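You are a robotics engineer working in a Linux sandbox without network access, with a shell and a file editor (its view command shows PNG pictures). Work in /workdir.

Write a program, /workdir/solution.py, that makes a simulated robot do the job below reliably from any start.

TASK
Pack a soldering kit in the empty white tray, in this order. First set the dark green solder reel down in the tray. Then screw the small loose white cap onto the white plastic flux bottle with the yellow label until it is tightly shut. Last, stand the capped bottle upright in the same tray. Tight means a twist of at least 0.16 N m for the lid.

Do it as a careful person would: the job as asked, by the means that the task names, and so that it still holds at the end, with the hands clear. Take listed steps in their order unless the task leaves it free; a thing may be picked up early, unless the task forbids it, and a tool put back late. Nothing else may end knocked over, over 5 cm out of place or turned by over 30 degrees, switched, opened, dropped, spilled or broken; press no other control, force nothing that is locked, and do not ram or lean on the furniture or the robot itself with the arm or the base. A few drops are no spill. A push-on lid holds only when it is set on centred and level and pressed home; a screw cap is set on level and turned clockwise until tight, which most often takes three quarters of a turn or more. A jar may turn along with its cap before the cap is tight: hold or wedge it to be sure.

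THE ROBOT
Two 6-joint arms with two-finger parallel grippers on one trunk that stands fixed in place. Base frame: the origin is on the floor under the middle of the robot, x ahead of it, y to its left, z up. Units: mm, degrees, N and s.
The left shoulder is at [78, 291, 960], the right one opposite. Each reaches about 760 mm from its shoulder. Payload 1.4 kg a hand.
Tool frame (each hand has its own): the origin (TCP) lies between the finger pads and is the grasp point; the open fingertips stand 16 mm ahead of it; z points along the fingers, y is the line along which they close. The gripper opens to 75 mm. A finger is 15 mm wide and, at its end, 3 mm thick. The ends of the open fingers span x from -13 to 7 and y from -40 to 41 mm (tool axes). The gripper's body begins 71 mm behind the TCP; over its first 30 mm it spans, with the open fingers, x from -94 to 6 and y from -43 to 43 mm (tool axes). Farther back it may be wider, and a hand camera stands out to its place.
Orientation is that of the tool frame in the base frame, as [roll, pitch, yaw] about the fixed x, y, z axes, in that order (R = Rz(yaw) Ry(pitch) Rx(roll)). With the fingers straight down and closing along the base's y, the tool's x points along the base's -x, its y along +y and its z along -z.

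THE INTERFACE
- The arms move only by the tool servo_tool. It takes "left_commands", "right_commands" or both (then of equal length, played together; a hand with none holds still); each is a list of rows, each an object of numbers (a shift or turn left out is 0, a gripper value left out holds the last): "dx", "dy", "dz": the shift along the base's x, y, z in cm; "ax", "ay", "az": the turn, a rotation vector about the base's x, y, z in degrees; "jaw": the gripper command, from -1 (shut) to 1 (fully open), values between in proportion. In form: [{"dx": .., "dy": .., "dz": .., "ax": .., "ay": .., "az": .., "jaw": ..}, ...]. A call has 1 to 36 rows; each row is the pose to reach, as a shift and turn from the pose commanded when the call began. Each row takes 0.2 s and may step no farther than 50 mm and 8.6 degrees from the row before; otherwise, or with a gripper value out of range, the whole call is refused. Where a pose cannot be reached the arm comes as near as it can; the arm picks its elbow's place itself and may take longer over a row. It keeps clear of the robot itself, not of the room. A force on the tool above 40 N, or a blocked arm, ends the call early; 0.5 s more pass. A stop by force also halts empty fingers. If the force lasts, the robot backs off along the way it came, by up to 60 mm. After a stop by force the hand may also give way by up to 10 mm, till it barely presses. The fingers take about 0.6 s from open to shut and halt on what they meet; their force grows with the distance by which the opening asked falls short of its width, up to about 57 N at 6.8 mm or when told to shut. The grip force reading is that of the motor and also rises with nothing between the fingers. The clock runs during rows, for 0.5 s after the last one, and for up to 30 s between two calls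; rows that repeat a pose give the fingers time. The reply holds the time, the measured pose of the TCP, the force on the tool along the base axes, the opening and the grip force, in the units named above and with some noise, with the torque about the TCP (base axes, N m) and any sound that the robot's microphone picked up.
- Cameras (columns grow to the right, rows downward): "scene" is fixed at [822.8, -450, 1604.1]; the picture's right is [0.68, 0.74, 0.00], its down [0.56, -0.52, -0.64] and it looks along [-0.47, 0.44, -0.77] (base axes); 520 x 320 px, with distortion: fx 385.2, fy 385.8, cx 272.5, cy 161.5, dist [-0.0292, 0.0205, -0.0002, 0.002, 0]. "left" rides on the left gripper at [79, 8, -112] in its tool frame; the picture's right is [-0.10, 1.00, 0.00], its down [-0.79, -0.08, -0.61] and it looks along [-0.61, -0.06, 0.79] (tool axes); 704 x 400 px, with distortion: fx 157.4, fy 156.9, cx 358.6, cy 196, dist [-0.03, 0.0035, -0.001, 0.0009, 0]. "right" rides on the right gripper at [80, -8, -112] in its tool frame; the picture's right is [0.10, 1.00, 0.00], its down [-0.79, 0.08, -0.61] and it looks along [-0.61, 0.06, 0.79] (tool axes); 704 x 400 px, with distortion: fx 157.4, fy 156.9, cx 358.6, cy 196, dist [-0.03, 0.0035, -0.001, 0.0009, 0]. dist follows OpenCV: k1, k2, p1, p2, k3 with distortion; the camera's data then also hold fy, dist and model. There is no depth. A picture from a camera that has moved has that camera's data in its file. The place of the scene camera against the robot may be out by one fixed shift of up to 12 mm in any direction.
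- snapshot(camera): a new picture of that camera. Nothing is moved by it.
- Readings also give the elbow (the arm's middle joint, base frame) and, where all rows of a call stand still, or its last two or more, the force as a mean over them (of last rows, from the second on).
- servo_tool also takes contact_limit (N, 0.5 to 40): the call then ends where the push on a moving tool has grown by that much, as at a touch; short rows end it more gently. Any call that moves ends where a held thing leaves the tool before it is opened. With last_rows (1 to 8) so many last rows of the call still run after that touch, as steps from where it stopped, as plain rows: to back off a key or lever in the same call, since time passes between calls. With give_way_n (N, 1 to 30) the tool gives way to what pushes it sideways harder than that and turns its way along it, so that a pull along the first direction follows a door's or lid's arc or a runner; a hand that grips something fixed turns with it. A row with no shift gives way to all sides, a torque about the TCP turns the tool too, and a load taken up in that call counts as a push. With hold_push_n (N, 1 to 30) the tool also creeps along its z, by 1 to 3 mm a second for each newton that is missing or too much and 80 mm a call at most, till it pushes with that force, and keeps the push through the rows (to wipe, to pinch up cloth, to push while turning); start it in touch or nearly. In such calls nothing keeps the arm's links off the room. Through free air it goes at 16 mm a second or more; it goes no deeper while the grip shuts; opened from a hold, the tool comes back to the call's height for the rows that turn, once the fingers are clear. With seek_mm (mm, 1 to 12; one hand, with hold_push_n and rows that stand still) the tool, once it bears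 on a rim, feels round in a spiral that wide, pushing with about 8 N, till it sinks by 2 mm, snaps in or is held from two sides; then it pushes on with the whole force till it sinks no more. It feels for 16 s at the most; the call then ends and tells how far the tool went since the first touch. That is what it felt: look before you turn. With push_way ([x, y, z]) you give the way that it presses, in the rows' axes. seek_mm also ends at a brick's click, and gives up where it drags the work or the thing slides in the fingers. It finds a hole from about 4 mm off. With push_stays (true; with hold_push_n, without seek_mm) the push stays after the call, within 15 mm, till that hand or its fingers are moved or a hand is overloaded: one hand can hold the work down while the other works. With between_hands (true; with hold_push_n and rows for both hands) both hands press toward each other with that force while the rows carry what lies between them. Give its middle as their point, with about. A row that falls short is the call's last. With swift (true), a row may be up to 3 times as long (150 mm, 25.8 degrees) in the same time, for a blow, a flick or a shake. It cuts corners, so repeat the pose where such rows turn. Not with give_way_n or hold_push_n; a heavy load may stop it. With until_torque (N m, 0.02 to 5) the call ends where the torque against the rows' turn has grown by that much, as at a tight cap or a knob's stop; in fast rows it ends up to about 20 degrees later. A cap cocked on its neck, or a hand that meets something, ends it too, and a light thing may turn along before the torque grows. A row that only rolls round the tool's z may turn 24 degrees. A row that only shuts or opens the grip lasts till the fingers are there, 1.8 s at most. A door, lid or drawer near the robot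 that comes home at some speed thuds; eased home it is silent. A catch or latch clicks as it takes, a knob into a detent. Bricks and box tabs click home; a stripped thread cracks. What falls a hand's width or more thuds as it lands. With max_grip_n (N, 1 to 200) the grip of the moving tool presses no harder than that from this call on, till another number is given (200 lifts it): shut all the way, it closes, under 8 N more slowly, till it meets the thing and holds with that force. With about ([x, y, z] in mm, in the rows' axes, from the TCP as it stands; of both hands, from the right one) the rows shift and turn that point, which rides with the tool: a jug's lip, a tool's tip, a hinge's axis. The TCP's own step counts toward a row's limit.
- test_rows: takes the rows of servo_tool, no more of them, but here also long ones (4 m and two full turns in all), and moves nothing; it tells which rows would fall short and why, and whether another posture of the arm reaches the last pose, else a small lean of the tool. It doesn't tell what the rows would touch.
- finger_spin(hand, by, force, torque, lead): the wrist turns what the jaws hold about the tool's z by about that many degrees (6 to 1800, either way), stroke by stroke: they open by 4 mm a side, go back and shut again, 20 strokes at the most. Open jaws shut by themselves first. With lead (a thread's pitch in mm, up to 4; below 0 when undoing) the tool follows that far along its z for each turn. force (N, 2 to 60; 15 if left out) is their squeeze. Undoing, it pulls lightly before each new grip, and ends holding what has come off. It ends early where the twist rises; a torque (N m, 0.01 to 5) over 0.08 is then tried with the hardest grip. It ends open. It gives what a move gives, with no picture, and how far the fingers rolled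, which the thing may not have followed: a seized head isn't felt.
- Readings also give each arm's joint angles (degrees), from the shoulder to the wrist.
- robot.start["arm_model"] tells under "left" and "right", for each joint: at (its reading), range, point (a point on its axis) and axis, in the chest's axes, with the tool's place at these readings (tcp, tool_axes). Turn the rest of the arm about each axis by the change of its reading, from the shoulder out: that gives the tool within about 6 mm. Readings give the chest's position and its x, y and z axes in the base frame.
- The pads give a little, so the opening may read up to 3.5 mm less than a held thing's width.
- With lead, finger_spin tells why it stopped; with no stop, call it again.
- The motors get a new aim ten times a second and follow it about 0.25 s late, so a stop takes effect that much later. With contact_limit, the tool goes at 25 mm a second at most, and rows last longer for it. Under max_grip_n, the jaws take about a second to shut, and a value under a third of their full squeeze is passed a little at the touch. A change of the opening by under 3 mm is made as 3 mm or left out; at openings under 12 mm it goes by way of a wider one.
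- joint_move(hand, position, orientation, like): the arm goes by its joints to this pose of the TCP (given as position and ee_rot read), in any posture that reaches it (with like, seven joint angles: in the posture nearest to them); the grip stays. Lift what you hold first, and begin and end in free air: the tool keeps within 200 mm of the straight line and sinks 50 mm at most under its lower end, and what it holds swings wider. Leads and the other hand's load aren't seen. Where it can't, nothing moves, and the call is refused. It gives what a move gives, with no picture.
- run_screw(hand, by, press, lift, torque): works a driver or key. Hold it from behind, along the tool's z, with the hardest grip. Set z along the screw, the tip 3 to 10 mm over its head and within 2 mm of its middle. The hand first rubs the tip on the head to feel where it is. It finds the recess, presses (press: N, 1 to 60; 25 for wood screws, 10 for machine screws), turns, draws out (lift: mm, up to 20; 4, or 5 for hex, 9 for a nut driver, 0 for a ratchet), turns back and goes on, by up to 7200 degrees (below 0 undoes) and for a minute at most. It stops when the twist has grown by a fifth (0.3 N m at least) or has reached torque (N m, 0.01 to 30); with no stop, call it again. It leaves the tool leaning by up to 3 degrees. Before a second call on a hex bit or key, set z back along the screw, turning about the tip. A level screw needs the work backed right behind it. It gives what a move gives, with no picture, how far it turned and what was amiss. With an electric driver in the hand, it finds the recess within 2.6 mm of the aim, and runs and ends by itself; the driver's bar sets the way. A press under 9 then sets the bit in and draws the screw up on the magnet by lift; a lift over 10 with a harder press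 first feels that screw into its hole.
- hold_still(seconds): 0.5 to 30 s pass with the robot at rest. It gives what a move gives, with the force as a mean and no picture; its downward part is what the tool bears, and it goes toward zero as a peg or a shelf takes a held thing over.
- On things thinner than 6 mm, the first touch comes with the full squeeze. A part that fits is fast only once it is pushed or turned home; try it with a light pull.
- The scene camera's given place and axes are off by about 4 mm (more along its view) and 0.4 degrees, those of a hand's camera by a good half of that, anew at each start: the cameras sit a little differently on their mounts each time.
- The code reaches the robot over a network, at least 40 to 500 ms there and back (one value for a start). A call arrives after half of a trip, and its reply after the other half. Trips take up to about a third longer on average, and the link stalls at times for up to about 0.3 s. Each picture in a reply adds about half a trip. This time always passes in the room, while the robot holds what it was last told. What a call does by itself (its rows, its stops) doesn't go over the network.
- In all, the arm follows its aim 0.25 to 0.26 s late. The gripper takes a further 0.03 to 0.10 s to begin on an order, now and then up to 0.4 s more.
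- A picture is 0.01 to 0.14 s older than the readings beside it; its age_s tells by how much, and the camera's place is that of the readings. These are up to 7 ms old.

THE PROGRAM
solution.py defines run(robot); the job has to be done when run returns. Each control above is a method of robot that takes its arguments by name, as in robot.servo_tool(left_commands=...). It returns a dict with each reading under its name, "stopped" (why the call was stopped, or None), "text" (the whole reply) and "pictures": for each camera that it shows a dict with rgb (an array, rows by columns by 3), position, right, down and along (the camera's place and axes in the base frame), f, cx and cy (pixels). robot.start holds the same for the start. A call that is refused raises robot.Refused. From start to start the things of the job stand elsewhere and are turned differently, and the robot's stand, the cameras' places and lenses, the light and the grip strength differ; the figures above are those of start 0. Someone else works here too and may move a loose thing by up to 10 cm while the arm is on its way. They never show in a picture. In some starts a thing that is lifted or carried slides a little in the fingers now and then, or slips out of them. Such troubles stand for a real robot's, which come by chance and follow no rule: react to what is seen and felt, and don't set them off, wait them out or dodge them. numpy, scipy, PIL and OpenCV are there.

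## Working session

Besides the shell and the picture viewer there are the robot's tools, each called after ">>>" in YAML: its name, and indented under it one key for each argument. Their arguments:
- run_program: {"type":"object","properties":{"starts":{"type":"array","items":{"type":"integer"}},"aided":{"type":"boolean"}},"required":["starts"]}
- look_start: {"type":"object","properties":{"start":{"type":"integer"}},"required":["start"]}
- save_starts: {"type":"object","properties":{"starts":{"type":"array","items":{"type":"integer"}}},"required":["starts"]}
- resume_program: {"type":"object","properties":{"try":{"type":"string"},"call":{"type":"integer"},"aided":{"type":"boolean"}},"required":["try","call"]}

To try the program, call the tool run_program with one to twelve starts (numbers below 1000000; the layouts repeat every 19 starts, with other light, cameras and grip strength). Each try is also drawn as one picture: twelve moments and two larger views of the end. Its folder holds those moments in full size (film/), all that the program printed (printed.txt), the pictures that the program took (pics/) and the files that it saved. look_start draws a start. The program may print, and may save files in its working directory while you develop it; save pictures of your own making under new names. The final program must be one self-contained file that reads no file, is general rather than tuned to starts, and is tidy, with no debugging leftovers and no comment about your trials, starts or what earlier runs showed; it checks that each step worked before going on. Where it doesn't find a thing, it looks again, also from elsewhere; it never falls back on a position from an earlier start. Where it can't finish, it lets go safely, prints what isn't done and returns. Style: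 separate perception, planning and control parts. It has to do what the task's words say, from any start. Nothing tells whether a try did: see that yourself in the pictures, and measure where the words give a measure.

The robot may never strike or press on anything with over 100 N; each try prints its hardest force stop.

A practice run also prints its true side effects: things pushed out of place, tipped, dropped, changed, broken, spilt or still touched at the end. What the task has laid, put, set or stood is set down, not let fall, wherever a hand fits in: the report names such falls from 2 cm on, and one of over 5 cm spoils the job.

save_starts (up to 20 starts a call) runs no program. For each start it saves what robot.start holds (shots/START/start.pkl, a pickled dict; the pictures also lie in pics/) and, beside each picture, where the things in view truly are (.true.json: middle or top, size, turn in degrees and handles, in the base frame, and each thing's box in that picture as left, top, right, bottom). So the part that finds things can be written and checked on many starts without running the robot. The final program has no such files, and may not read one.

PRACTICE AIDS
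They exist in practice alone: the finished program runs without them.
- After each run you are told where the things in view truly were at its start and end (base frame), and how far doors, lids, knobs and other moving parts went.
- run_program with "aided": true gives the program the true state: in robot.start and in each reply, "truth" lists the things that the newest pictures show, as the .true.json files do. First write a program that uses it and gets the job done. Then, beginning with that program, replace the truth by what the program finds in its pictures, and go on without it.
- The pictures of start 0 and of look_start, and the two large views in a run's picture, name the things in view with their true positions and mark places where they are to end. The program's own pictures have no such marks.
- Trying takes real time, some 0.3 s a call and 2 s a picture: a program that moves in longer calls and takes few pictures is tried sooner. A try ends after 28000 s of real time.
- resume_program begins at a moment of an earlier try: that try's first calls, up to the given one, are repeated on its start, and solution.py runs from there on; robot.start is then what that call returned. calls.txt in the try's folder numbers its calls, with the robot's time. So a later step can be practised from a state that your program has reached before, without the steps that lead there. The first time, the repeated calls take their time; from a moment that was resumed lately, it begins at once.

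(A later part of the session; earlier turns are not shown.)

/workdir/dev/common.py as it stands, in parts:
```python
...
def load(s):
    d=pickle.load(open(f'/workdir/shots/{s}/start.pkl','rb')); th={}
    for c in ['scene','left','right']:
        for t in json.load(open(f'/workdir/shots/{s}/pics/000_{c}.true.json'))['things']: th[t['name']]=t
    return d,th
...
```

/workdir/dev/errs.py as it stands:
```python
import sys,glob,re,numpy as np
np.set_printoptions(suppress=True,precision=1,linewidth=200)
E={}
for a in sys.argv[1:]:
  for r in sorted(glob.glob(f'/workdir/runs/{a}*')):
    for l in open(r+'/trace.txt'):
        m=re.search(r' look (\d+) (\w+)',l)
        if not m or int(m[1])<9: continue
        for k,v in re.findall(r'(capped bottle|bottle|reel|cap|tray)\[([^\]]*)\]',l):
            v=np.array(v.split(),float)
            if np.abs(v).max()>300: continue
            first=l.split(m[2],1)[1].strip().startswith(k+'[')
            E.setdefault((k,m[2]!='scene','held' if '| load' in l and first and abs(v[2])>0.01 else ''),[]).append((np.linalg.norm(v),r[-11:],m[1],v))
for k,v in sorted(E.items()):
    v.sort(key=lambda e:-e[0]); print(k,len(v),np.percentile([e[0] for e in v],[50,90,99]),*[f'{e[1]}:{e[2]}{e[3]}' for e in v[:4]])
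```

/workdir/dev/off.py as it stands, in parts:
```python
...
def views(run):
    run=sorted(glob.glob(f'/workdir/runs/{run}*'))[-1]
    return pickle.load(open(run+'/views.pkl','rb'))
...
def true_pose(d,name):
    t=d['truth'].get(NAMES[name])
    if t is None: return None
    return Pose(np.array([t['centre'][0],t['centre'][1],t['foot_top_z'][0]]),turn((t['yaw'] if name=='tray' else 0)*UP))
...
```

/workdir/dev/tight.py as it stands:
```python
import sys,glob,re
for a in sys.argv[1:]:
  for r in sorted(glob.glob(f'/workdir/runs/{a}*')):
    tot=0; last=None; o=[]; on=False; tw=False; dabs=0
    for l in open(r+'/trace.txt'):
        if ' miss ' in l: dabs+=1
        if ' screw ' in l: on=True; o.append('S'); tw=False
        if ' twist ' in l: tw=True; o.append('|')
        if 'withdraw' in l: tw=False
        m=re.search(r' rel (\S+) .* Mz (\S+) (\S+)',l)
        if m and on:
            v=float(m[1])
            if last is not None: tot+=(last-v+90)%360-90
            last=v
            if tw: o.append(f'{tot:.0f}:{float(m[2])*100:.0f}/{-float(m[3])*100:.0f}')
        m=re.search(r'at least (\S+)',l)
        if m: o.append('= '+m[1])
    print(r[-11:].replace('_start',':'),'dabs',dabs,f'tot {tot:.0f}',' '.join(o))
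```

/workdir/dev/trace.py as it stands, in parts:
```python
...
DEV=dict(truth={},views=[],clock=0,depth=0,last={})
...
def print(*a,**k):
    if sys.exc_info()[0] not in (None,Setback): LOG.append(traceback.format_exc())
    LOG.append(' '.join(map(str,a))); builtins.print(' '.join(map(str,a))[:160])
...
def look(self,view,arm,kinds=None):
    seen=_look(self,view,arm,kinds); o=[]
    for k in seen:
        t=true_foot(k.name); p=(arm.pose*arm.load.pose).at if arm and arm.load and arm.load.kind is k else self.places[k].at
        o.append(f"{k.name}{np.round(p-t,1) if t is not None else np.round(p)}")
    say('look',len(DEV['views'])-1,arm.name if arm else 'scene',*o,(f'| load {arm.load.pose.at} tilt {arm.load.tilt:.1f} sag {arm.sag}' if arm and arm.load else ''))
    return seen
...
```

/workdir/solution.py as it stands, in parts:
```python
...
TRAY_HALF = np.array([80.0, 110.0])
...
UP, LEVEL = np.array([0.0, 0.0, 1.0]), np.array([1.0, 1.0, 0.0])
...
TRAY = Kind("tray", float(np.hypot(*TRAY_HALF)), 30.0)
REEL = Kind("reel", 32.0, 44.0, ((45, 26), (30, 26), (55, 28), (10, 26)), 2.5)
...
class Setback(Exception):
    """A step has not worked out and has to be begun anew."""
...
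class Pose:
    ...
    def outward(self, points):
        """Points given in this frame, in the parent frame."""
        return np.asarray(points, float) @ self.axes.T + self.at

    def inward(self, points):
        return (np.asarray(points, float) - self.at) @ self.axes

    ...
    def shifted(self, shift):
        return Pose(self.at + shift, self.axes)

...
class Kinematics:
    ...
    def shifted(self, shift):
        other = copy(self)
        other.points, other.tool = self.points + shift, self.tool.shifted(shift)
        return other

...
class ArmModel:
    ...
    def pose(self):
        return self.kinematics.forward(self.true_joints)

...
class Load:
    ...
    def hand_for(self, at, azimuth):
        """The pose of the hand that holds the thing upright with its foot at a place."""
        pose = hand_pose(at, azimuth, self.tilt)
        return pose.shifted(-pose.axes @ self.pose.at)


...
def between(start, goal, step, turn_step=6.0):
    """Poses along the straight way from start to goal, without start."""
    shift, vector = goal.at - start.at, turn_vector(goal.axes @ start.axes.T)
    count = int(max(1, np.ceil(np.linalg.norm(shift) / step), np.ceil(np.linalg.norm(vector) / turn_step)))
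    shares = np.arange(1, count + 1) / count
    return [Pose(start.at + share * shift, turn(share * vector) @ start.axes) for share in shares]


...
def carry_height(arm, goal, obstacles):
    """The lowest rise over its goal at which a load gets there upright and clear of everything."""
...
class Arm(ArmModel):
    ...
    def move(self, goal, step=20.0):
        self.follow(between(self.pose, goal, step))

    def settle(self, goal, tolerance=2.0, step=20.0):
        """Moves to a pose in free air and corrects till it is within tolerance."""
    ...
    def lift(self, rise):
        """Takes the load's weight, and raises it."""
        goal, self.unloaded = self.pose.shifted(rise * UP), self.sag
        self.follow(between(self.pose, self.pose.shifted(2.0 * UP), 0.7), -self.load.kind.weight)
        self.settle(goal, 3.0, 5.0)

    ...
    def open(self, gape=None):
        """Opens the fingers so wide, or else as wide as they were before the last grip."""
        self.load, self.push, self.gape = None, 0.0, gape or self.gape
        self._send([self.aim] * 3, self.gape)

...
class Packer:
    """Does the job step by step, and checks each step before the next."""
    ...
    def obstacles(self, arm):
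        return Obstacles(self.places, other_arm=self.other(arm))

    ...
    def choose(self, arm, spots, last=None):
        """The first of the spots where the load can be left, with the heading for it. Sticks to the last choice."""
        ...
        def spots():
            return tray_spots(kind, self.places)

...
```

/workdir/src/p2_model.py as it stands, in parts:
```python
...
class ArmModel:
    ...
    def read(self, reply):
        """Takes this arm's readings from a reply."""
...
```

>>> run_program:
  starts: [87,88,76,68,86,89,90,91,92,93,94,95]
  aided: true

```text
start 87: the program ran to its end; ended at 341 s after 184 calls; force stops 0; side effects: none; picture: runs/036_start87/film.png
truly, at the start (base frame, mm): solder reel middle [560.0, -228.0, 772.0], turned -153.0 degrees; parts tray middle [486.0, -13.0, 765.0], turned -85.0 degrees; flux bottle middle [496.0, 170.0, 814.0], turned 95.0 degrees; lid middle [490.0, 239.0, 758.0], turned -90.0 degrees
truly, at the end (base frame, mm): solder reel middle [432.0, -19.0, 776.0], turned -145.0 degrees; parts tray middle [486.0, -13.0, 765.0], turned -85.0 degrees; flux bottle middle [526.0, -10.0, 818.0], turned -68.0 degrees
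truly, parts that move: inspect button slides from 0 (shut) to 3 (open) mm: -0 at the start, -0 to -0 on the way, -0 at the end; tester hood turns from 0 (shut) to 92 (open) degrees: -0 at the start, -0 to -0 on the way, -0 at the end; test button slides from 0 (shut) to 3 (open) mm: -0 at the start, -0 to -0 on the way, -0 at the end; tool drawer slides from 0 (shut) to 380 (open) mm: 0 at the start, 0 to 0 on the way, 0 at the end; spares drawer slides from 0 (shut) to 380 (open) mm: 0 at the start, 0 to 0 on the way, 0 at the end; read code button slides from 0 (shut) to 3 (open) mm: -0 at the start, -0 to -0 on the way, -0 at the end
The cap is tight: both hands felt at least 0.42 N m.
The kit is packed.

start 88: the program ran to its end; ended at 313 s after 195 calls; force stops 0; side effects: none; picture: runs/036_start88/film.png
truly, at the start (base frame, mm): solder reel middle [511.0, -243.0, 772.0], turned 41.0 degrees; parts tray middle [466.0, 17.0, 765.0], turned -179.0 degrees; flux bottle middle [502.0, 196.0, 814.0], turned 130.0 degrees; lid middle [419.0, 270.0, 758.0], turned -90.0 degrees; calibration plate middle [644.0, 95.0, 757.0], turned -86.0 degrees; power board middle [694.0, 232.0, 781.0], turned -90.0 degrees; power board middle [694.0, 305.0, 781.0], turned -92.0 degrees; board tray middle [694.0, 305.0, 761.0], turned -90.0 degrees
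truly, at the end (base frame, mm): solder reel middle [466.0, -34.0, 776.0], turned 130.0 degrees; parts tray middle [466.0, 17.0, 765.0], turned -179.0 degrees; flux bottle middle [467.0, 57.0, 818.0], turned 84.0 degrees; lid middle [467.0, 57.0, 877.0], turned -28.0 degrees
truly, parts that move: inspect button slides from 0 (shut) to 3 (open) mm: -0 at the start, -0 to -0 on the way, -0 at the end; tester hood turns from 0 (shut) to 92 (open) degrees: -0 at the start, -0 to -0 on the way, -0 at the end; test button slides from 0 (shut) to 3 (open) mm: -0 at the start, -0 to -0 on the way, -0 at the end; tool drawer slides from 0 (shut) to 380 (open) mm: 0 at the start, 0 to 0 on the way, 0 at the end; spares drawer slides from 0 (shut) to 380 (open) mm: 0 at the start, 0 to 0 on the way, 0 at the end; read code button slides from 0 (shut) to 3 (open) mm: -0 at the start, -0 to -0 on the way, -0 at the end; stock cupboard door turns from 0 (shut) to 110 (open) degrees: 0 at the start, 0 to 0 on the way, 0 at the end
While trying to set the reel down in the tray: the right arm was stopped: stopped in row 7 (right hand): the held thing left the tool; the commanded pose is now
The cap is tight: both hands felt at least 0.43 N m.
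The kit is packed.

start 76: the program ran to its end; ended at 275 s after 147 calls; force stops 0; side effects: none; picture: runs/036_start76/film.png
truly, at the start (base frame, mm): solder reel middle [483.0, -223.0, 772.0], turned 173.0 degrees; parts tray middle [512.0, -75.0, 765.0], turned 81.0 degrees; flux bottle middle [423.0, 121.0, 814.0], turned -31.0 degrees; lid middle [432.0, 270.0, 758.0], turned -90.0 degrees; calibration plate middle [657.0, 95.0, 757.0], turned -86.0 degrees
truly, at the end (base frame, mm): solder reel middle [554.0, -84.0, 776.0], turned -152.0 degrees; parts tray middle [512.0, -75.0, 765.0], turned 81.0 degrees; flux bottle middle [461.0, -84.0, 818.0], turned -56.0 degrees; lid middle [461.0, -84.0, 877.0], turned 39.0 degrees
truly, parts that move: inspect button slides from 0 (shut) to 3 (open) mm: -0 at the start, -0 to -0 on the way, -0 at the end; tester hood turns from 0 (shut) to 92 (open) degrees: -0 at the start, -0 to -0 on the way, -0 at the end; test button slides from 0 (shut) to 3 (open) mm: -0 at the start, -0 to -0 on the way, -0 at the end; tool drawer slides from 0 (shut) to 380 (open) mm: 0 at the start, 0 to 0 on the way, 0 at the end; spares drawer slides from 0 (shut) to 380 (open) mm: 0 at the start, 0 to 0 on the way, 0 at the end; stock cupboard door turns from 0 (shut) to 110 (open) degrees: 0 at the start, 0 to 0 on the way, 0 at the end; read code button slides from 0 (shut) to 3 (open) mm: -0 at the start, -0 to -0 on the way, -0 at the end
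The cap is tight: both hands felt at least 0.32 N m.
The kit is packed.

start 68: the program ran to its end; ended at 330 s after 172 calls; force stops 0; side effects: none; picture: runs/036_start68/film.png
truly, at the start (base frame, mm): solder reel middle [560.0, -228.0, 772.0], turned -153.0 degrees; parts tray middle [486.0, -13.0, 765.0], turned -85.0 degrees; flux bottle middle [496.0, 170.0, 814.0], turned 95.0 degrees; lid middle [490.0, 239.0, 758.0], turned -90.0 degrees
truly, at the end (base frame, mm): solder reel middle [433.0, -18.0, 776.0], turned -145.0 degrees; parts tray middle [486.0, -13.0, 765.0], turned -85.0 degrees; flux bottle middle [525.0, 3.0, 818.0], turned 72.0 degrees
truly, parts that move: inspect button slides from 0 (shut) to 3 (open) mm: -0 at the start, -0 to -0 on the way, -0 at the end; tester hood turns from 0 (shut) to 92 (open) degrees: -0 at the start, -0 to -0 on the way, -0 at the end; test button slides from 0 (shut) to 3 (open) mm: -0 at the start, -0 to -0 on the way, -0 at the end; tool drawer slides from 0 (shut) to 380 (open) mm: 0 at the start, 0 to 0 on the way, 0 at the end; spares drawer slides from 0 (shut) to 380 (open) mm: 0 at the start, 0 to 0 on the way, 0 at the end; read code button slides from 0 (shut) to 3 (open) mm: -0 at the start, -0 to -0 on the way, -0 at the end; calibrate button slides from 0 (shut) to 3 (open) mm: -0 at the start, -0 to -0 on the way, -0 at the end
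The cap is tight: both hands felt at least 0.56 N m.
The kit is packed.

start 86: the program ran to its end; ended at 287 s after 143 calls; force stops 0; side effects: none; picture: runs/036_start86/film.png
truly, at the start (base frame, mm): solder reel middle [525.0, -397.0, 772.0], turned -44.0 degrees; parts tray middle [524.0, -86.0, 765.0], turned 169.0 degrees; flux bottle middle [398.0, 141.0, 814.0], turned 144.0 degrees; lid middle [490.0, 214.0, 758.0], turned -90.0 degrees
truly, at the end (base frame, mm): solder reel middle [511.0, -135.0, 776.0], turned -11.0 degrees; parts tray middle [524.0, -86.0, 765.0], turned 169.0 degrees; flux bottle middle [545.0, -49.0, 818.0], turned 125.0 degrees; lid middle [545.0, -49.0, 877.0], turned 52.0 degrees
truly, parts that move: inspect button slides from 0 (shut) to 3 (open) mm: -0 at the start, -0 to -0 on the way, -0 at the end; tester hood turns from 0 (shut) to 92 (open) degrees: -0 at the start, -0 to -0 on the way, -0 at the end; test button slides from 0 (shut) to 3 (open) mm: -0 at the start, -0 to -0 on the way, -0 at the end; tool drawer slides from 0 (shut) to 380 (open) mm: 0 at the start, 0 to 0 on the way, 0 at the end; belt speed dial turns from -90 (shut) to 90 (open) degrees: 0 at the start, 0 to 0 on the way, 0 at the end; spares drawer slides from 0 (shut) to 380 (open) mm: 0 at the start, 0 to 0 on the way, 0 at the end; read code button slides from 0 (shut) to 3 (open) mm: -0 at the start, -0 to -0 on the way, -0 at the end
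The cap is tight: both hands felt at least 0.38 N m.
The kit is packed.

start 89: the program ran to its end; ended at 344 s after 180 calls; force stops 0; side effects: none; picture: runs/036_start89/film.png
truly, at the start (base frame, mm): solder reel middle [387.0, -293.0, 772.0], turned 91.0 degrees; parts tray middle [420.0, -118.0, 765.0], turned -58.0 degrees; flux bottle middle [480.0, 130.0, 814.0], turned 147.0 degrees; lid middle [394.0, 170.0, 758.0], turned -90.0 degrees; calibration plate middle [619.0, -5.0, 757.0], turned -86.0 degrees; power board middle [669.0, 132.0, 781.0], turned -90.0 degrees; power board middle [669.0, 205.0, 781.0], turned -92.0 degrees; test button middle [655.0, -460.0, 794.0], slid to -0.0 (shut 0.0, open 3.0); board tray middle [669.0, 205.0, 761.0], turned -90.0 degrees; power board middle [669.0, 278.0, 781.0], turned -89.0 degrees; plug-in relay middle [687.0, 194.0, 771.0], turned -92.0 degrees
truly, at the end (base frame, mm): solder reel middle [376.0, -147.0, 776.0], turned 36.0 degrees; parts tray middle [420.0, -118.0, 765.0], turned -58.0 degrees; flux bottle middle [441.0, -94.0, 818.0], turned -8.0 degrees; lid middle [441.0, -94.0, 877.0], turned -152.0 degrees; inspect button middle [672.0, 390.0, 808.0], slid to -0.0 (shut 0.0, open 3.0); tester hood middle [673.0, -315.0, 837.0], turned to -0.0 degrees (shut 0.0, open 92.0); test button middle [655.0, -460.0, 794.0], slid to -0.0 (shut 0.0, open 3.0); read code button middle [672.0, 455.0, 808.0], slid to -0.0 (shut 0.0, open 3.0)
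truly, parts that move: test button slides from 0 (shut) to 3 (open) mm: -0 at the start, -0 to -0 on the way, -0 at the end; inspect button slides from 0 (shut) to 3 (open) mm: -0 at the start, -0 to -0 on the way, -0 at the end; read code button slides from 0 (shut) to 3 (open) mm: -0 at the start, -0 to -0 on the way, -0 at the end; calibrate button slides from 0 (shut) to 3 (open) mm: -0 at the start, -0 to -0 on the way, -0 at the end; blue bar lamp switch turns from -35 (shut) to 35 (open) degrees: 35 at the start, 35 to 35 on the way, 35 at the end; tester hood turns from 0 (shut) to 92 (open) degrees: -0 at the start, -0 to -0 on the way, -0 at the end; tool drawer slides from 0 (shut) to 380 (open) mm: 0 at the start, 0 to 0 on the way, 0 at the end; spares drawer slides from 0 (shut) to 380 (open) mm: 0 at the start, 0 to 0 on the way, 0 at the end
The cap is tight: both hands felt at least 0.37 N m.
The kit is packed.

start 90: the program ran to its end; ended at 267 s after 156 calls; force stops 0; side effects: none; picture: runs/036_start90/film.png
truly, at the start (base frame, mm): solder reel middle [578.0, -311.0, 772.0], turned -159.0 degrees; parts tray middle [500.0, -67.0, 765.0], turned 123.0 degrees; flux bottle middle [477.0, 151.0, 814.0], turned -34.0 degrees; lid middle [519.0, 220.0, 758.0], turned -90.0 degrees
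truly, at the end (base frame, mm): solder reel middle [456.0, -96.0, 776.0], turned -131.0 degrees; parts tray middle [500.0, -67.0, 765.0], turned 123.0 degrees; flux bottle middle [536.0, -47.0, 818.0], turned -61.0 degrees; lid middle [536.0, -47.0, 877.0], turned 27.0 degrees
truly, parts that move: inspect button slides from 0 (shut) to 3 (open) mm: -0 at the start, -0 to -0 on the way, -0 at the end; read code button slides from 0 (shut) to 3 (open) mm: -0 at the start, -0 to -0 on the way, -0 at the end; tester hood turns from 0 (shut) to 92 (open) degrees: -0 at the start, -0 to -0 on the way, -0 at the end; test button slides from 0 (shut) to 3 (open) mm: -0 at the start, -0 to -0 on the way, -0 at the end; tool drawer slides from 0 (shut) to 380 (open) mm: 0 at the start, 0 to 0 on the way, 0 at the end; spares drawer slides from 0 (shut) to 380 (open) mm: 0 at the start, 0 to 0 on the way, 0 at the end; calibrate button slides from 0 (shut) to 3 (open) mm: -0 at the start, -0 to -0 on the way, -0 at the end; stock cupboard door turns from 0 (shut) to 110 (open) degrees: 0 at the start, 0 to 0 on the way, 0 at the end
The cap is tight: both hands felt at least 0.47 N m.
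The kit is packed.

start 91: the program ran to its end; ended at 320 s after 172 calls; force stops 0; side effects: none; picture: runs/036_start91/film.png
truly, at the start (base frame, mm): solder reel middle [384.0, -204.0, 772.0], turned 51.0 degrees; parts tray middle [430.0, -38.0, 765.0], turned 86.0 degrees; flux bottle middle [402.0, 142.0, 814.0], turned 150.0 degrees; lid middle [415.0, 270.0, 758.0], turned -90.0 degrees; calibration plate middle [640.0, 95.0, 757.0], turned -86.0 degrees; power board middle [690.0, 232.0, 781.0], turned -90.0 degrees; power board middle [690.0, 305.0, 781.0], turned -92.0 degrees
truly, at the end (base frame, mm): solder reel middle [475.0, -46.0, 776.0], turned 100.0 degrees; parts tray middle [430.0, -38.0, 765.0], turned 86.0 degrees; flux bottle middle [390.0, -21.0, 818.0], turned 125.0 degrees; lid middle [390.0, -21.0, 877.0], turned -23.0 degrees; test button middle [655.0, -360.0, 794.0], slid to -0.0 (shut 0.0, open 3.0)
truly, parts that move: inspect button slides from 0 (shut) to 3 (open) mm: -0 at the start, -0 to -0 on the way, -0 at the end; read code button slides from 0 (shut) to 3 (open) mm: -0 at the start, -0 to -0 on the way, -0 at the end; calibrate button slides from 0 (shut) to 3 (open) mm: -0 at the start, -0 to -0 on the way, -0 at the end; tester hood turns from 0 (shut) to 92 (open) degrees: -0 at the start, -0 to -0 on the way, -0 at the end; test button slides from 0 (shut) to 3 (open) mm: -0 at the start, -0 to -0 on the way, -0 at the end; tool drawer slides from 0 (shut) to 380 (open) mm: 0 at the start, 0 to 0 on the way, 0 at the end; spares drawer slides from 0 (shut) to 380 (open) mm: 0 at the start, 0 to 0 on the way, 0 at the end
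The cap is tight: both hands felt at least 0.34 N m.
The kit is packed.

start 92: the program ran to its end; ended at 246 s after 148 calls; force stops 0; side effects: none; picture: runs/036_start92/film.png
truly, at the start (base frame, mm): solder reel middle [407.0, -318.0, 772.0], turned 102.0 degrees; parts tray middle [512.0, -88.0, 765.0], turned 176.0 degrees; flux bottle middle [415.0, 81.0, 814.0], turned -135.0 degrees; lid middle [456.0, 220.0, 758.0], turned -90.0 degrees; calibration plate middle [681.0, 45.0, 757.0], turned -86.0 degrees
truly, at the end (base frame, mm): solder reel middle [503.0, -141.0, 776.0], turned 144.0 degrees; parts tray middle [512.0, -88.0, 765.0], turned 176.0 degrees; flux bottle middle [515.0, -48.0, 818.0], turned -165.0 degrees; lid middle [515.0, -48.0, 877.0], turned 33.0 degrees
truly, parts that move: inspect button slides from 0 (shut) to 3 (open) mm: -0 at the start, -0 to -0 on the way, -0 at the end; read code button slides from 0 (shut) to 3 (open) mm: -0 at the start, -0 to -0 on the way, -0 at the end; tester hood turns from 0 (shut) to 92 (open) degrees: -0 at the start, -0 to -0 on the way, -0 at the end; test button slides from 0 (shut) to 3 (open) mm: -0 at the start, -0 to -0 on the way, -0 at the end; tool drawer slides from 0 (shut) to 380 (open) mm: 0 at the start, 0 to 0 on the way, 0 at the end; spares drawer slides from 0 (shut) to 380 (open) mm: 0 at the start, 0 to 0 on the way, 0 at the end; calibrate button slides from 0 (shut) to 3 (open) mm: -0 at the start, -0 to -0 on the way, -0 at the end; stock cupboard door turns from 0 (shut) to 110 (open) degrees: 0 at the start, 0 to 0 on the way, 0 at the end
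The cap is tight: both hands felt at least 0.50 N m.
The kit is packed.

start 93: the program ran to its end; ended at 286 s after 160 calls; force stops 0; side effects: none; picture: runs/036_start93/film.png
truly, at the start (base frame, mm): solder reel middle [558.0, -274.0, 772.0], turned -151.0 degrees; parts tray middle [517.0, -125.0, 765.0], turned -97.0 degrees; flux bottle middle [548.0, 192.0, 814.0], turned -65.0 degrees; lid middle [472.0, 220.0, 758.0], turned -90.0 degrees
truly, at the end (base frame, mm): solder reel middle [565.0, -132.0, 776.0], turned -155.0 degrees; parts tray middle [517.0, -125.0, 765.0], turned -97.0 degrees; flux bottle middle [478.0, -137.0, 818.0], turned -89.0 degrees; lid middle [478.0, -137.0, 877.0], turned 3.0 degrees
truly, parts that move: tester hood turns from 0 (shut) to 92 (open) degrees: -0 at the start, -0 to -0 on the way, -0 at the end; tool drawer slides from 0 (shut) to 380 (open) mm: 0 at the start, 0 to 0 on the way, 0 at the end; test button slides from 0 (shut) to 3 (open) mm: -0 at the start, -0 to -0 on the way, -0 at the end; spares drawer slides from 0 (shut) to 380 (open) mm: 0 at the start, 0 to 0 on the way, 0 at the end; inspect button slides from 0 (shut) to 3 (open) mm: -0 at the start, -0 to -0 on the way, -0 at the end; read code button slides from 0 (shut) to 3 (open) mm: -0 at the start, -0 to -0 on the way, -0 at the end; calibrate button slides from 0 (shut) to 3 (open) mm: -0 at the start, -0 to -0 on the way, -0 at the end; stock cupboard door turns from 0 (shut) to 110 (open) degrees: 0 at the start, 0 to 0 on the way, 0 at the end
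The cap is tight: both hands felt at least 0.41 N m.
The kit is packed.

start 94: the program ran to its end; ended at 356 s after 200 calls; force stops 0; side effects: none; picture: runs/036_start94/film.png
truly, at the start (base frame, mm): solder reel middle [542.0, -199.0, 772.0], turned 134.0 degrees; parts tray middle [499.0, -60.0, 765.0], turned -90.0 degrees; flux bottle middle [472.0, 140.0, 814.0], turned -119.0 degrees; lid middle [469.0, 270.0, 758.0], turned -90.0 degrees
truly, at the end (base frame, mm): solder reel middle [448.0, -60.0, 776.0], turned 86.0 degrees; parts tray middle [499.0, -60.0, 765.0], turned -90.0 degrees; flux bottle middle [540.0, -46.0, 818.0], turned -141.0 degrees; lid middle [540.0, -46.0, 877.0], turned 7.0 degrees
truly, parts that move: tester hood turns from 0 (shut) to 92 (open) degrees: -0 at the start, -0 to -0 on the way, -0 at the end; test button slides from 0 (shut) to 3 (open) mm: -0 at the start, -0 to -0 on the way, -0 at the end; tool drawer slides from 0 (shut) to 380 (open) mm: 0 at the start, 0 to 0 on the way, 0 at the end; spares drawer slides from 0 (shut) to 380 (open) mm: 0 at the start, 0 to 0 on the way, 0 at the end; inspect button slides from 0 (shut) to 3 (open) mm: -0 at the start, -0 to -0 on the way, -0 at the end; read code button slides from 0 (shut) to 3 (open) mm: -0 at the start, -0 to -0 on the way, -0 at the end; stock cupboard door turns from 0 (shut) to 110 (open) degrees: 0 at the start, 0 to 0 on the way, 0 at the end
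While trying to set the reel down in the tray: the right arm was stopped: stopped in row 3 (right hand): the held thing left the tool; the commanded pose is now
The cap is tight: both hands felt at least 0.49 N m.
The kit is packed.

start 95: the program ran to its end; ended at 255 s after 144 calls; force stops 0; side effects: none; picture: runs/036_start95/film.png
truly, at the start (base frame, mm): solder reel middle [483.0, -223.0, 772.0], turned 173.0 degrees; parts tray middle [512.0, -75.0, 765.0], turned 81.0 degrees; flux bottle middle [423.0, 121.0, 814.0], turned -31.0 degrees; lid middle [432.0, 270.0, 758.0], turned -90.0 degrees; calibration plate middle [657.0, 95.0, 757.0], turned -86.0 degrees
truly, at the end (base frame, mm): solder reel middle [556.0, -85.0, 776.0], turned -174.0 degrees; parts tray middle [512.0, -75.0, 765.0], turned 81.0 degrees; flux bottle middle [464.0, -52.0, 818.0], turned -54.0 degrees; lid middle [464.0, -52.0, 877.0], turned 41.0 degrees
truly, parts that move: inspect button slides from 0 (shut) to 3 (open) mm: -0 at the start, -0 to -0 on the way, -0 at the end; tester hood turns from 0 (shut) to 92 (open) degrees: -0 at the start, -0 to -0 on the way, -0 at the end; test button slides from 0 (shut) to 3 (open) mm: -0 at the start, -0 to -0 on the way, -0 at the end; tool drawer slides from 0 (shut) to 380 (open) mm: 0 at the start, 0 to 0 on the way, 0 at the end; spares drawer slides from 0 (shut) to 380 (open) mm: 0 at the start, 0 to 0 on the way, 0 at the end; read code button slides from 0 (shut) to 3 (open) mm: -0 at the start, -0 to -0 on the way, -0 at the end; stock cupboard door turns from 0 (shut) to 110 (open) degrees: 0 at the start, 0 to 0 on the way, 0 at the end
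The cap is tight: both hands felt at least 0.33 N m.
The kit is packed.
```

```bash
cd /workdir; python3 dev/tight.py 036 | cut -c1-34; python3 dev/errs.py 036 | grep reel | cut -c1-150; for r in 036_start88 036_start94; do echo == $r; grep -B7 -A9 "held thing left" runs/$r/trace.txt | head -20 | cut -c1-190; done
```

```text
036:68 dabs 0 tot 271 S S | 241:11
036:76 dabs 2 tot 270 S S | 241:8/
036:86 dabs 0 tot 270 S S | 239:10
036:87 dabs 2 tot 271 S S | 242:8/
036:88 dabs 0 tot 270 S S | 240:7/
036:89 dabs 0 tot 270 S S | 238:6/
036:90 dabs 2 tot 269 S S | 237:8/
036:91 dabs 0 tot 270 S S | 240:9/
036:92 dabs 2 tot 269 S S | 239:6/
036:93 dabs 2 tot 270 S S | 237:3/
036:94 dabs 2 tot 269 S S | 241:4/
036:95 dabs 1 tot 269 S S | 238:5/
('reel', False, '') 26 [2.1 3.7 3.8] 036_start95:38[ 3.  -2.4  0. ] 036_start95:39[ 3.  -2.3  0. ] 036_start86:40[ 1.4 -3.4  0. ] 036_start86:41[ 1.5 
('reel', True, '') 201 [2.8 4.3 5.3] 036_start95:26[ 5.5 -0.7  0. ] 036_start94:29[5.3 1.6 0. ] 036_start94:16[ 4.9 -2.   0. ] 036_start68:17[ 2.4 -4.
('reel', True, 'held') 50 [4.2 5.7 7.5] 036_start92:15[6.9 3.1 1.2] 036_start92:14[5.7 4.5 0.7] 036_start86:17[ 3.6  5.9 -0.2] 036_start94:22[ 5.9  1.
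== 036_start88
  34.8     look 11 right bottle[ 0.5 -1.3  0. ] reel[ 0.7 -1.8  0. ] tray[-0.6  0.3  0. ] 
  36.4     close_on reel [22]
  37.8       width 61.0 sag [ 0.   0.   0.  -0.1 -0.   0. ]
  37.8    leave right  [23]
  39.0        # call 24 in hand [4.1 4.  0.2] tilt 0 believed [ 2.3 -0.   0.4] z 750.0 w 61.0
  40.2     look 12 right reel[ 2.5 -2.1 -0.8] bottle[ 0.5 -0.9  0. ] tray[-0.6  0.5  0. ] | load [17.8  1.7 17.6] tilt 45.2 sag [ 0.  -0.1 -0.   0.2 -0.   0. ]
  42.1     look 13 right reel[ 2.3 -2.  -1.6] bottle[ 0.1 -2.4  0. ] tray[-0.6  0.6  0. ] | load [18.3  1.6 18.5] tilt 47.0 sag [ 0.  -0.1 -0.   0.2 -0.   0. ]
  45.1        ! call 29 ['stopped in row 7 (right hand): the held thing left the tool; the commanded pose is now the measured one']
  45.1        # call 29 in hand [ 61.9 -24.7  29.5] tilt 0 believed [2.2 1.6 3.5] z 750.0 w 0.0
While trying to set the reel down in the tray: the right arm was stopped: stopped in row 7 (right hand): the held thing left the tool; the commanded pose is now the measured one.
  45.1  recover [29]
  50.3   look 14 scene bottle[ 0.5 -1.5  0. ] reel[-2.9  2.   0. ] tray[-0.6  0.5  0. ] 
  50.3   travel right [ 270. -380. 1000.] [34]
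  54.6   look 15 scene bottle[ 0.5 -1.5  0. ] reel[-3.  2.  0.] tray[-0.6  0.5  0. ] 
  54.6  pack reel [36]
  54.6   transfer reel  [36]
  54.6    take reel  [36]
  56.3     travel right [ 499. -178.  824.] [37]
  60.8     look 16 right bottle[-1.3 -1.2  0. ] reel[-0.9  1.   0. ] cap[-1.5 -0.7  0. ] tray[-0.9  0.6  0. ] 
== 036_start94
  33.4     look 10 right reel[3.3 2.7 0. ] tray[4.9 1.2 0. ] 
  35.3     look 11 right reel[3.3 1.  0. ] tray[5.  1.5 0. ] 
  37.2     close_on reel [20]
  38.7       width 61.4 sag [ 0.   0.   0.  -0.3 -0.1  0. ]
  38.7    leave right  [21]
  40.0        # call 22 in hand [4.5 2.4 2.5] tilt 0 believed [ 1.5 -0.   2.5] z 750.0 w 61.4
  42.7     look 12 right reel[4.2 1.5 0.7] tray[4.9 1.7 0. ] | load [17.2 -1.  19.1] tilt 45.2 sag [ 0.  -0.1 -0.1 -0.2 -0.1  0. ]
  45.8        ! call 26 ['stopped in row 3 (right hand): the held thing left the tool; the commanded pose is now the measured one']
  45.8        # call 26 in hand [49.2 10.  41.2] tilt 0 believed [ 1.6 -1.   3.6] z 750.0 w 0.0
While trying to set the reel down in the tray: the right arm was stopped: stopped in row 3 (right hand): the held thing left the tool; the commanded pose is now the measured one.
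  45.8  recover [26]
  51.6   look 13 scene bottle[1.3 1.5 0. ] cap[1.9 1.1 0. ] tray[4.9 1.8 0. ] 
  51.6   travel right [ 270. -380. 1000.] [31]
  56.8   look 14 scene bottle[1.3 1.5 0. ] cap[1.9 1.1 0. ] tray[4.8 1.8 0. ] 
  56.8  pack reel [33]
  56.8   look 15 scene bottle[1.3 1.5 0. ] cap[1.9 1.1 0. ] tray[4.8 1.8 0. ] 
  56.8   travel left [400. 200. 970.] [34]
  62.0   look 16 left bottle[2.1 0.9 0. ] reel[ 4.9 -2.   0. ] cap[ 3.4 -0.2  0. ] tray[4.4 1.9 0. ] 
  62.0   transfer reel  [36]
```

```bash
cd /workdir && cp -r src old/src_v2 && cat > dev/drop.py <<'E'

# ---------------- development experiment: let the reel go over the tray's wall ----------------
OFFSETS=[-26,-18,-10,-3,4,11,18,26]
_leave=Packer.leave
def leave(self,arm,spots):
    if arm.load.kind is REEL and not DEV.get('dropped'):
        DEV['dropped']=True
        t=DEV['truth']['parts tray']; d=OFFSETS[int(abs(t['centre'][0]*7+t['centre'][1]*3+t['yaw'])+SALT)%len(OFFSETS)]
        arm.lift(15.0); self.tracker.look(arm)
        at,az=self.choose(arm,spots()); goal=arm.load.hand_for(at,az)
        end=goal.shifted(carry_height(arm,goal,self.obstacles(arm))*UP)
        arm.settle(arm.pose.shifted((end.at[2]-arm.pose.at[2])*UP),4.0,12.0)
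        way=between(arm.pose,end,1.0); tray=self.places[TRAY]
        inside=lambda p:-np.max(np.abs(tray.inward(p.outward(arm.load.pose.at))[:2])-TRAY_HALF+2)
        arm.move(next(p for p in way if inside(p)>d),15.0)
        arm.open(); self.robot.hold_still(seconds=2.0); self.tracker.look()
        r=DEV['truth']['solder reel']
        print(f"dropped at {d}: reel {r['centre']} tilt {r['tilt']} tray {DEV['truth']['parts tray']['centre']}")
        raise Setback('dropped on purpose')
    return _leave(self,arm,spots)
Packer.leave=leave
Packer.cap_bottle=lambda self:(_ for _ in ()).throw(KeyboardInterrupt)
_run2=run
def run(robot):
    try: _run2(robot)
    except KeyboardInterrupt: pass
SALT=0
E
cat src/p*.py dev/trace.py dev/drop.py > solution.py; python3 - <<'E'
import pickle,glob
O=[-26,-18,-10,-3,4,11,18,26]
for n in range(19):
    f=sorted(glob.glob(f'/workdir/runs/03[1236]_start*/views.pkl'))
    for g in f:
        k=int(g.split('start')[1].split('/')[0])
        if k%19==n:
            V=pickle.load(open(g,'rb')); t=V[5]['truth']['parts tray']; print(n,O[int(abs(t['centre'][0]*7+t['centre'][1]*3+t['yaw']))%8],end=' | '); break
print(V[5]['truth']['solder reel'])
E
```

```text
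0 -26 | 1 -10 | 2 11 | 3 4 | 4 26 | 5 -3 | 6 26 | 7 -18 | 8 11 | 9 -26 | 10 -3 | 11 18 | 12 18 | 13 -26 | 14 18 | 15 18 | 16 -26 | 17 -3 | 18 26 | {'name': 'solder reel', 'centre': [542.0, -199.0, 772.0], 'size': [64.0, 64.0, 44.0], 'yaw': 134.0, 'tilt': 0, 'foot_top_z': [750.0, 794.0]}
```

>>> run_program:
  starts: [1,2,3,5,7,11]
  aided: true

```text
start 1: the program ran to its end; ended at 300 s after 172 calls; force stops 0; side effects: solder reel tipped; solder reel was let fall 3 cm into its place; picture: runs/037_start1/film.png
truly, at the start (base frame, mm): solder reel middle [414.0, -371.0, 772.0], turned -179.0 degrees; parts tray middle [503.0, -118.0, 765.0], turned 131.0 degrees; flux bottle middle [400.0, 160.0, 814.0], turned 100.0 degrees; lid middle [490.0, 172.0, 758.0], turned -90.0 degrees
truly, at the end (base frame, mm): solder reel middle [421.0, -280.0, 782.0], turned 133.0 degrees; parts tray middle [503.0, -118.0, 765.0], turned 132.0 degrees; flux bottle middle [400.0, 160.0, 814.0], turned 100.0 degrees; lid middle [490.0, 172.0, 758.0], turned -90.0 degrees
truly, parts that move: inspect button slides from 0 (shut) to 3 (open) mm: -0 at the start, -0 to -0 on the way, -0 at the end; read code button slides from 0 (shut) to 3 (open) mm: -0 at the start, -0 to -0 on the way, -0 at the end; tester hood turns from 0 (shut) to 92 (open) degrees: -0 at the start, -0 to -0 on the way, -0 at the end; test button slides from 0 (shut) to 3 (open) mm: -0 at the start, -0 to -0 on the way, -0 at the end; tool drawer slides from 0 (shut) to 380 (open) mm: 0 at the start, 0 to 0 on the way, 0 at the end; spares drawer slides from 0 (shut) to 380 (open) mm: 0 at the start, 0 to 0 on the way, 0 at the end
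dropped at -10: reel [421.0, -280.0, 782.0] tilt 90 tray [503.0, -118.0, 765.0]
While trying to set the reel down in the tray: dropped on purpose.
While trying to set the reel down in the tray: the reel is nowhere to be seen.
While trying to set the reel down in the tray: the reel is nowhere to be seen.
While trying to set the reel down in the tray: the reel is nowhere to be seen.
While trying to set the reel down in the tray: the reel is nowhere to be seen.
While trying to set the reel down in the tray: the reel is nowhere to be seen.
While trying to set the reel down in the tray: the reel is nowhere to be seen.
While trying to set the reel down in the tray: the reel is nowhere to be seen.
Not done: set the reel down in the tray; screw the cap tightly onto the bottle; stand the capped bottle in the tray; check the packed kit.

start 2: the program ran to its end; ended at 117 s after 62 calls; force stops 0; side effects: none; picture: runs/037_start2/film.png
truly, at the start (base frame, mm): solder reel middle [503.0, -334.0, 772.0], turned -52.0 degrees; parts tray middle [509.0, -69.0, 765.0], turned -87.0 degrees; flux bottle middle [491.0, 200.0, 814.0], turned 155.0 degrees; lid middle [468.0, 270.0, 758.0], turned -90.0 degrees
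truly, at the end (base frame, mm): solder reel middle [457.0, -75.0, 776.0], turned -89.0 degrees; parts tray middle [509.0, -70.0, 765.0], turned -87.0 degrees; flux bottle middle [491.0, 200.0, 814.0], turned 155.0 degrees; tool drawer middle [592.0, -103.0, 578.0], slid to 0.0 (shut 0.0, open 380.0); calibration plate middle [693.0, 95.0, 757.0], turned -86.0 degrees; lid middle [468.0, 270.0, 758.0], turned -90.0 degrees; tester hood middle [773.0, -215.0, 837.0], turned to -0.0 degrees (shut 0.0, open 92.0); test button middle [755.0, -360.0, 794.0], slid to -0.0 (shut 0.0, open 3.0); power board middle [743.0, 232.0, 781.0], turned -90.0 degrees
truly, parts that move: tester hood turns from 0 (shut) to 92 (open) degrees: -0 at the start, -0 to -0 on the way, -0 at the end; test button slides from 0 (shut) to 3 (open) mm: -0 at the start, -0 to -0 on the way, -0 at the end; tool drawer slides from 0 (shut) to 380 (open) mm: 0 at the start, 0 to 0 on the way, 0 at the end; spares drawer slides from 0 (shut) to 380 (open) mm: 0 at the start, 0 to 0 on the way, 0 at the end
dropped at 11: reel [469.0, -110.0, 776.0] tilt 0 tray [509.0, -70.0, 765.0]
While trying to set the reel down in the tray: dropped on purpose.

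start 3: the program ran to its end; ended at 192 s after 108 calls; force stops 0; side effects: none; picture: runs/037_start3/film.png
truly, at the start (base frame, mm): solder reel middle [508.0, -288.0, 772.0], turned -156.0 degrees; parts tray middle [549.0, -96.0, 765.0], turned 161.0 degrees; flux bottle middle [500.0, 151.0, 814.0], turned -88.0 degrees; lid middle [432.0, 270.0, 758.0], turned -90.0 degrees; calibration plate middle [657.0, 95.0, 757.0], turned -86.0 degrees
truly, at the end (base frame, mm): solder reel middle [511.0, -199.0, 802.0], turned -145.0 degrees; parts tray middle [549.0, -96.0, 765.0], turned 161.0 degrees; flux bottle middle [500.0, 151.0, 814.0], turned -88.0 degrees; lid middle [432.0, 270.0, 758.0], turned -90.0 degrees
truly, parts that move: inspect button slides from 0 (shut) to 3 (open) mm: -0 at the start, -0 to -0 on the way, -0 at the end; tester hood turns from 0 (shut) to 92 (open) degrees: -0 at the start, -0 to -0 on the way, -0 at the end; test button slides from 0 (shut) to 3 (open) mm: -0 at the start, -0 to -0 on the way, -0 at the end; tool drawer slides from 0 (shut) to 380 (open) mm: 0 at the start, 0 to 0 on the way, 0 at the end; spares drawer slides from 0 (shut) to 380 (open) mm: 0 at the start, 0 to 0 on the way, 0 at the end
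While trying to set the reel down in the tray: the right arm was stopped: out of reach.
While trying to set the reel down in the tray: the reel is no longer where it was.
While trying to set the reel down in the tray: the reel is no longer where it was.
While trying to set the reel down in the tray: the reel is no longer where it was.
While trying to set the reel down in the tray: the reel is no longer where it was.
While trying to set the reel down in the tray: the reel is no longer where it was.
While trying to set the reel down in the tray: the reel is no longer where it was.
While trying to set the reel down in the tray: the reel is no longer where it was.
Not done: set the reel down in the tray; screw the cap tightly onto the bottle; stand the capped bottle in the tray; check the packed kit.

start 5: the program ran to its end; ended at 266 s after 173 calls; force stops 0; side effects: solder reel tipped; picture: runs/037_start5/film.png
truly, at the start (base frame, mm): solder reel middle [534.0, -414.0, 772.0], turned -112.0 degrees; parts tray middle [462.0, -157.0, 765.0], turned 0.0 degrees; flux bottle middle [423.0, 74.0, 814.0], turned 72.0 degrees; lid middle [418.0, 170.0, 758.0], turned -90.0 degrees
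truly, at the end (base frame, mm): solder reel middle [511.0, -315.0, 782.0], turned -180.0 degrees; parts tray middle [462.0, -157.0, 765.0], turned 0.0 degrees; flux bottle middle [423.0, 74.0, 814.0], turned 72.0 degrees; lid middle [418.0, 170.0, 758.0], turned -90.0 degrees
truly, parts that move: inspect button slides from 0 (shut) to 3 (open) mm: -0 at the start, -0 to -0 on the way, -0 at the end; read code button slides from 0 (shut) to 3 (open) mm: -0 at the start, -0 to -0 on the way, -0 at the end; calibrate button slides from 0 (shut) to 3 (open) mm: -0 at the start, -0 to -0 on the way, -0 at the end; tester hood turns from 0 (shut) to 92 (open) degrees: -0 at the start, -0 to -0 on the way, -0 at the end; tool drawer slides from 0 (shut) to 380 (open) mm: 0 at the start, 0 to 0 on the way, 0 at the end; test button slides from 0 (shut) to 3 (open) mm: -0 at the start, -0 to -0 on the way, -0 at the end; spares drawer slides from 0 (shut) to 380 (open) mm: 0 at the start, 0 to 0 on the way, 0 at the end
dropped at -3: reel [508.0, -298.0, 788.0] tilt 65 tray [462.0, -157.0, 765.0]
While trying to set the reel down in the tray: dropped on purpose.
While trying to set the reel down in the tray: the reel is nowhere to be seen.
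While trying to set the reel down in the tray: the reel is nowhere to be seen.
While trying to set the reel down in the tray: the reel is nowhere to be seen.
While trying to set the reel down in the tray: the reel is nowhere to be seen.
While trying to set the reel down in the tray: the reel is nowhere to be seen.
While trying to set the reel down in the tray: the reel is nowhere to be seen.
While trying to set the reel down in the tray: the reel is nowhere to be seen.
Not done: set the reel down in the tray; screw the cap tightly onto the bottle; stand the capped bottle in the tray; check the packed kit.

start 7: the program ran to its end; ended at 302 s after 173 calls; force stops 0; side effects: solder reel tipped; picture: runs/037_start7/film.png
truly, at the start (base frame, mm): solder reel middle [359.0, -295.0, 772.0], turned 176.0 degrees; parts tray middle [394.0, -55.0, 765.0], turned 0.0 degrees; flux bottle middle [488.0, 184.0, 814.0], turned -68.0 degrees; lid middle [416.0, 220.0, 758.0], turned -90.0 degrees
truly, at the end (base frame, mm): solder reel middle [403.0, -229.0, 782.0], turned 172.0 degrees; parts tray middle [394.0, -55.0, 765.0], turned 0.0 degrees; flux bottle middle [488.0, 184.0, 814.0], turned -68.0 degrees; lid middle [416.0, 220.0, 758.0], turned -90.0 degrees; test button middle [655.0, -410.0, 794.0], slid to -0.0 (shut 0.0, open 3.0)
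truly, parts that move: inspect button slides from 0 (shut) to 3 (open) mm: -0 at the start, -0 to -0 on the way, -0 at the end; read code button slides from 0 (shut) to 3 (open) mm: -0 at the start, -0 to -0 on the way, -0 at the end; calibrate button slides from 0 (shut) to 3 (open) mm: -0 at the start, -0 to -0 on the way, -0 at the end; tester hood turns from 0 (shut) to 92 (open) degrees: -0 at the start, -0 to -0 on the way, -0 at the end; test button slides from 0 (shut) to 3 (open) mm: -0 at the start, -0 to -0 on the way, -0 at the end; tool drawer slides from 0 (shut) to 380 (open) mm: 0 at the start, 0 to 0 on the way, 0 at the end; spares drawer slides from 0 (shut) to 380 (open) mm: 0 at the start, 0 to 0 on the way, 0 at the end
dropped at -18: reel [403.0, -229.0, 782.0] tilt 90 tray [394.0, -55.0, 765.0]
While trying to set the reel down in the tray: dropped on purpose.
While trying to set the reel down in the tray: the reel is nowhere to be seen.
While trying to set the reel down in the tray: the reel is nowhere to be seen.
While trying to set the reel down in the tray: the reel is nowhere to be seen.
While trying to set the reel down in the tray: the reel is nowhere to be seen.
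While trying to set the reel down in the tray: the reel is nowhere to be seen.
While trying to set the reel down in the tray: the reel is nowhere to be seen.
While trying to set the reel down in the tray: the reel is nowhere to be seen.
Not done: set the reel down in the tray; screw the cap tightly onto the bottle; stand the capped bottle in the tray; check the packed kit.

start 11: the program ran to its end; ended at 265 s after 173 calls; force stops 0; side effects: solder reel tipped; solder reel was let fall 3 cm into its place; picture: runs/037_start11/film.png
truly, at the start (base frame, mm): solder reel middle [560.0, -228.0, 772.0], turned -153.0 degrees; parts tray middle [486.0, -13.0, 765.0], turned -85.0 degrees; flux bottle middle [496.0, 170.0, 814.0], turned 95.0 degrees; lid middle [490.0, 239.0, 758.0], turned -90.0 degrees
truly, at the end (base frame, mm): solder reel middle [472.0, -45.0, 786.0], turned -157.0 degrees; parts tray middle [486.0, -13.0, 765.0], turned -85.0 degrees; flux bottle middle [496.0, 170.0, 814.0], turned 95.0 degrees; lid middle [490.0, 239.0, 758.0], turned -90.0 degrees
truly, parts that move: inspect button slides from 0 (shut) to 3 (open) mm: -0 at the start, -0 to -0 on the way, -0 at the end; tester hood turns from 0 (shut) to 92 (open) degrees: -0 at the start, -0 to -0 on the way, -0 at the end; test button slides from 0 (shut) to 3 (open) mm: -0 at the start, -0 to -0 on the way, -0 at the end; tool drawer slides from 0 (shut) to 380 (open) mm: 0 at the start, 0 to 0 on the way, 0 at the end; spares drawer slides from 0 (shut) to 380 (open) mm: 0 at the start, 0 to 0 on the way, 0 at the end
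dropped at 18: reel [472.0, -48.0, 790.0] tilt 76 tray [486.0, -13.0, 765.0]
While trying to set the reel down in the tray: dropped on purpose.
While trying to set the reel down in the tray: the reel is nowhere to be seen.
While trying to set the reel down in the tray: the reel is nowhere to be seen.
While trying to set the reel down in the tray: the reel is nowhere to be seen.
While trying to set the reel down in the tray: the reel is nowhere to be seen.
While trying to set the reel down in the tray: the reel is nowhere to be seen.
While trying to set the reel down in the tray: the reel is nowhere to be seen.
While trying to set the reel down in the tray: the reel is nowhere to be seen.
Not done: set the reel down in the tray; screw the cap tightly onto the bottle; stand the capped bottle in the tray; check the packed kit.
```

```bash
cd /workdir && sed -n '/close_on reel/,$p' runs/037_start3/trace.txt | head -24 | cut -c1-260; python3 - <<'E'
exec(open('/workdir/dev/off.py').read())
import os,re
n=0;rows=[]
for run in sorted(glob.glob('/workdir/runs/0[23]*')):
    if not os.path.exists(run+'/views.pkl') or '037' in run or not os.path.exists(run+'/trace.txt'): continue
    tr=open(run+'/trace.txt').read()
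    if 'close_on reel' not in tr: continue
    n+=1
    for m in re.finditer(r'! call (\d+).*held thing left',tr):
        V=pickle.load(open(run+'/views.pkl','rb')); c=int(m[1])
        d=next((d for d in V if d['n']>c),None)
        if not d or 'solder reel' not in d['truth']: continue
        r=d['truth']['solder reel']; t=true_pose(d,'tray')
        rows.append((run[-11:],int(np.max(np.abs(t.inward(r['centre'])[:2])-TRAY_HALF)),r['tilt']))
print(n,'runs',len(rows),'slips; centre outside the wall by',sorted(r[1] for r in rows),'tilts',{r[2] for r in rows})
E
```

```text
  44.0     close_on reel [24]
  45.7       width 61.8 sag [ 0.   0.   0.  -0.3 -0.1  0. ]
  47.1       # call 26 in hand [ 5.3 -0.2  1.8] tilt 0 believed [3.  0.1 3.1] z 750.0 w 61.8
  48.5    look 12 right reel[ 4.2 -1.6 -1.6] tray[ 1.4 -0.6  0. ] | load [19.3 -2.  21.3] tilt 48.0 sag [ 0.   0.   0.  -0.3 -0.1  0. ]
  54.9       * call 31 solder reel [511.0, -199.0, 802.0] tilt 0 yaw -145.0
  54.9       ! call 31 ["right hand out of reach, approached as far as the arm can: row 1 (row 1: the arm can't take that pose from this posture; short by 0.0 mm and 3.0 degrees)"]
While trying to set the reel down in the tray: the right arm was stopped: out of reach.
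  54.9  recover [31]
  60.5   look 13 scene bottle[ 0.2 -0.3  0. ] reel[-25.1 -21.7 -30. ] cap[ 0.7 -0.3  0. ] tray[ 1.4 -0.5  0. ] 
  60.5   travel right [ 270. -380. 1000.] [36]
  64.9   look 14 scene bottle[ 0.2 -0.4  0. ] cap[ 0.7 -0.4  0. ] tray[ 1.4 -0.4  0. ] 
  64.9  pack reel [38]
  64.9   transfer reel  [38]
  64.9    take reel  [38]
  67.0     travel right [ 485.9 -220.6  824. ] [39]
  71.0     look 15 right bottle[ 2. -0.  0.] 
While trying to set the reel down in the tray: the reel is no longer where it was.
  71.0  recover [41]
  78.0   look 16 scene bottle[ 0.9 -0.1  0. ] reel[-22.7 -20.4 -30. ] cap[ 0.9 -0.2  0. ] tray[1.4 0.1 0. ] 
  78.0   travel right [ 270. -380. 1000.] [46]
  83.0   look 17 scene bottle[ 1.  -0.1  0. ] reel[-24.6 -21.7 -30. ] cap[ 0.9 -0.2  0. ] tray[1.4 0.2 0. ] 
  83.0  pack reel [48]
  83.0   transfer reel  [48]
  83.0    take reel  [48]
108 runs 14 slips; centre outside the wall by [45, 59, 60, 87, 103, 121, 126, 158, 166, 170, 196, 198, 199, 243] tilts {0}
```

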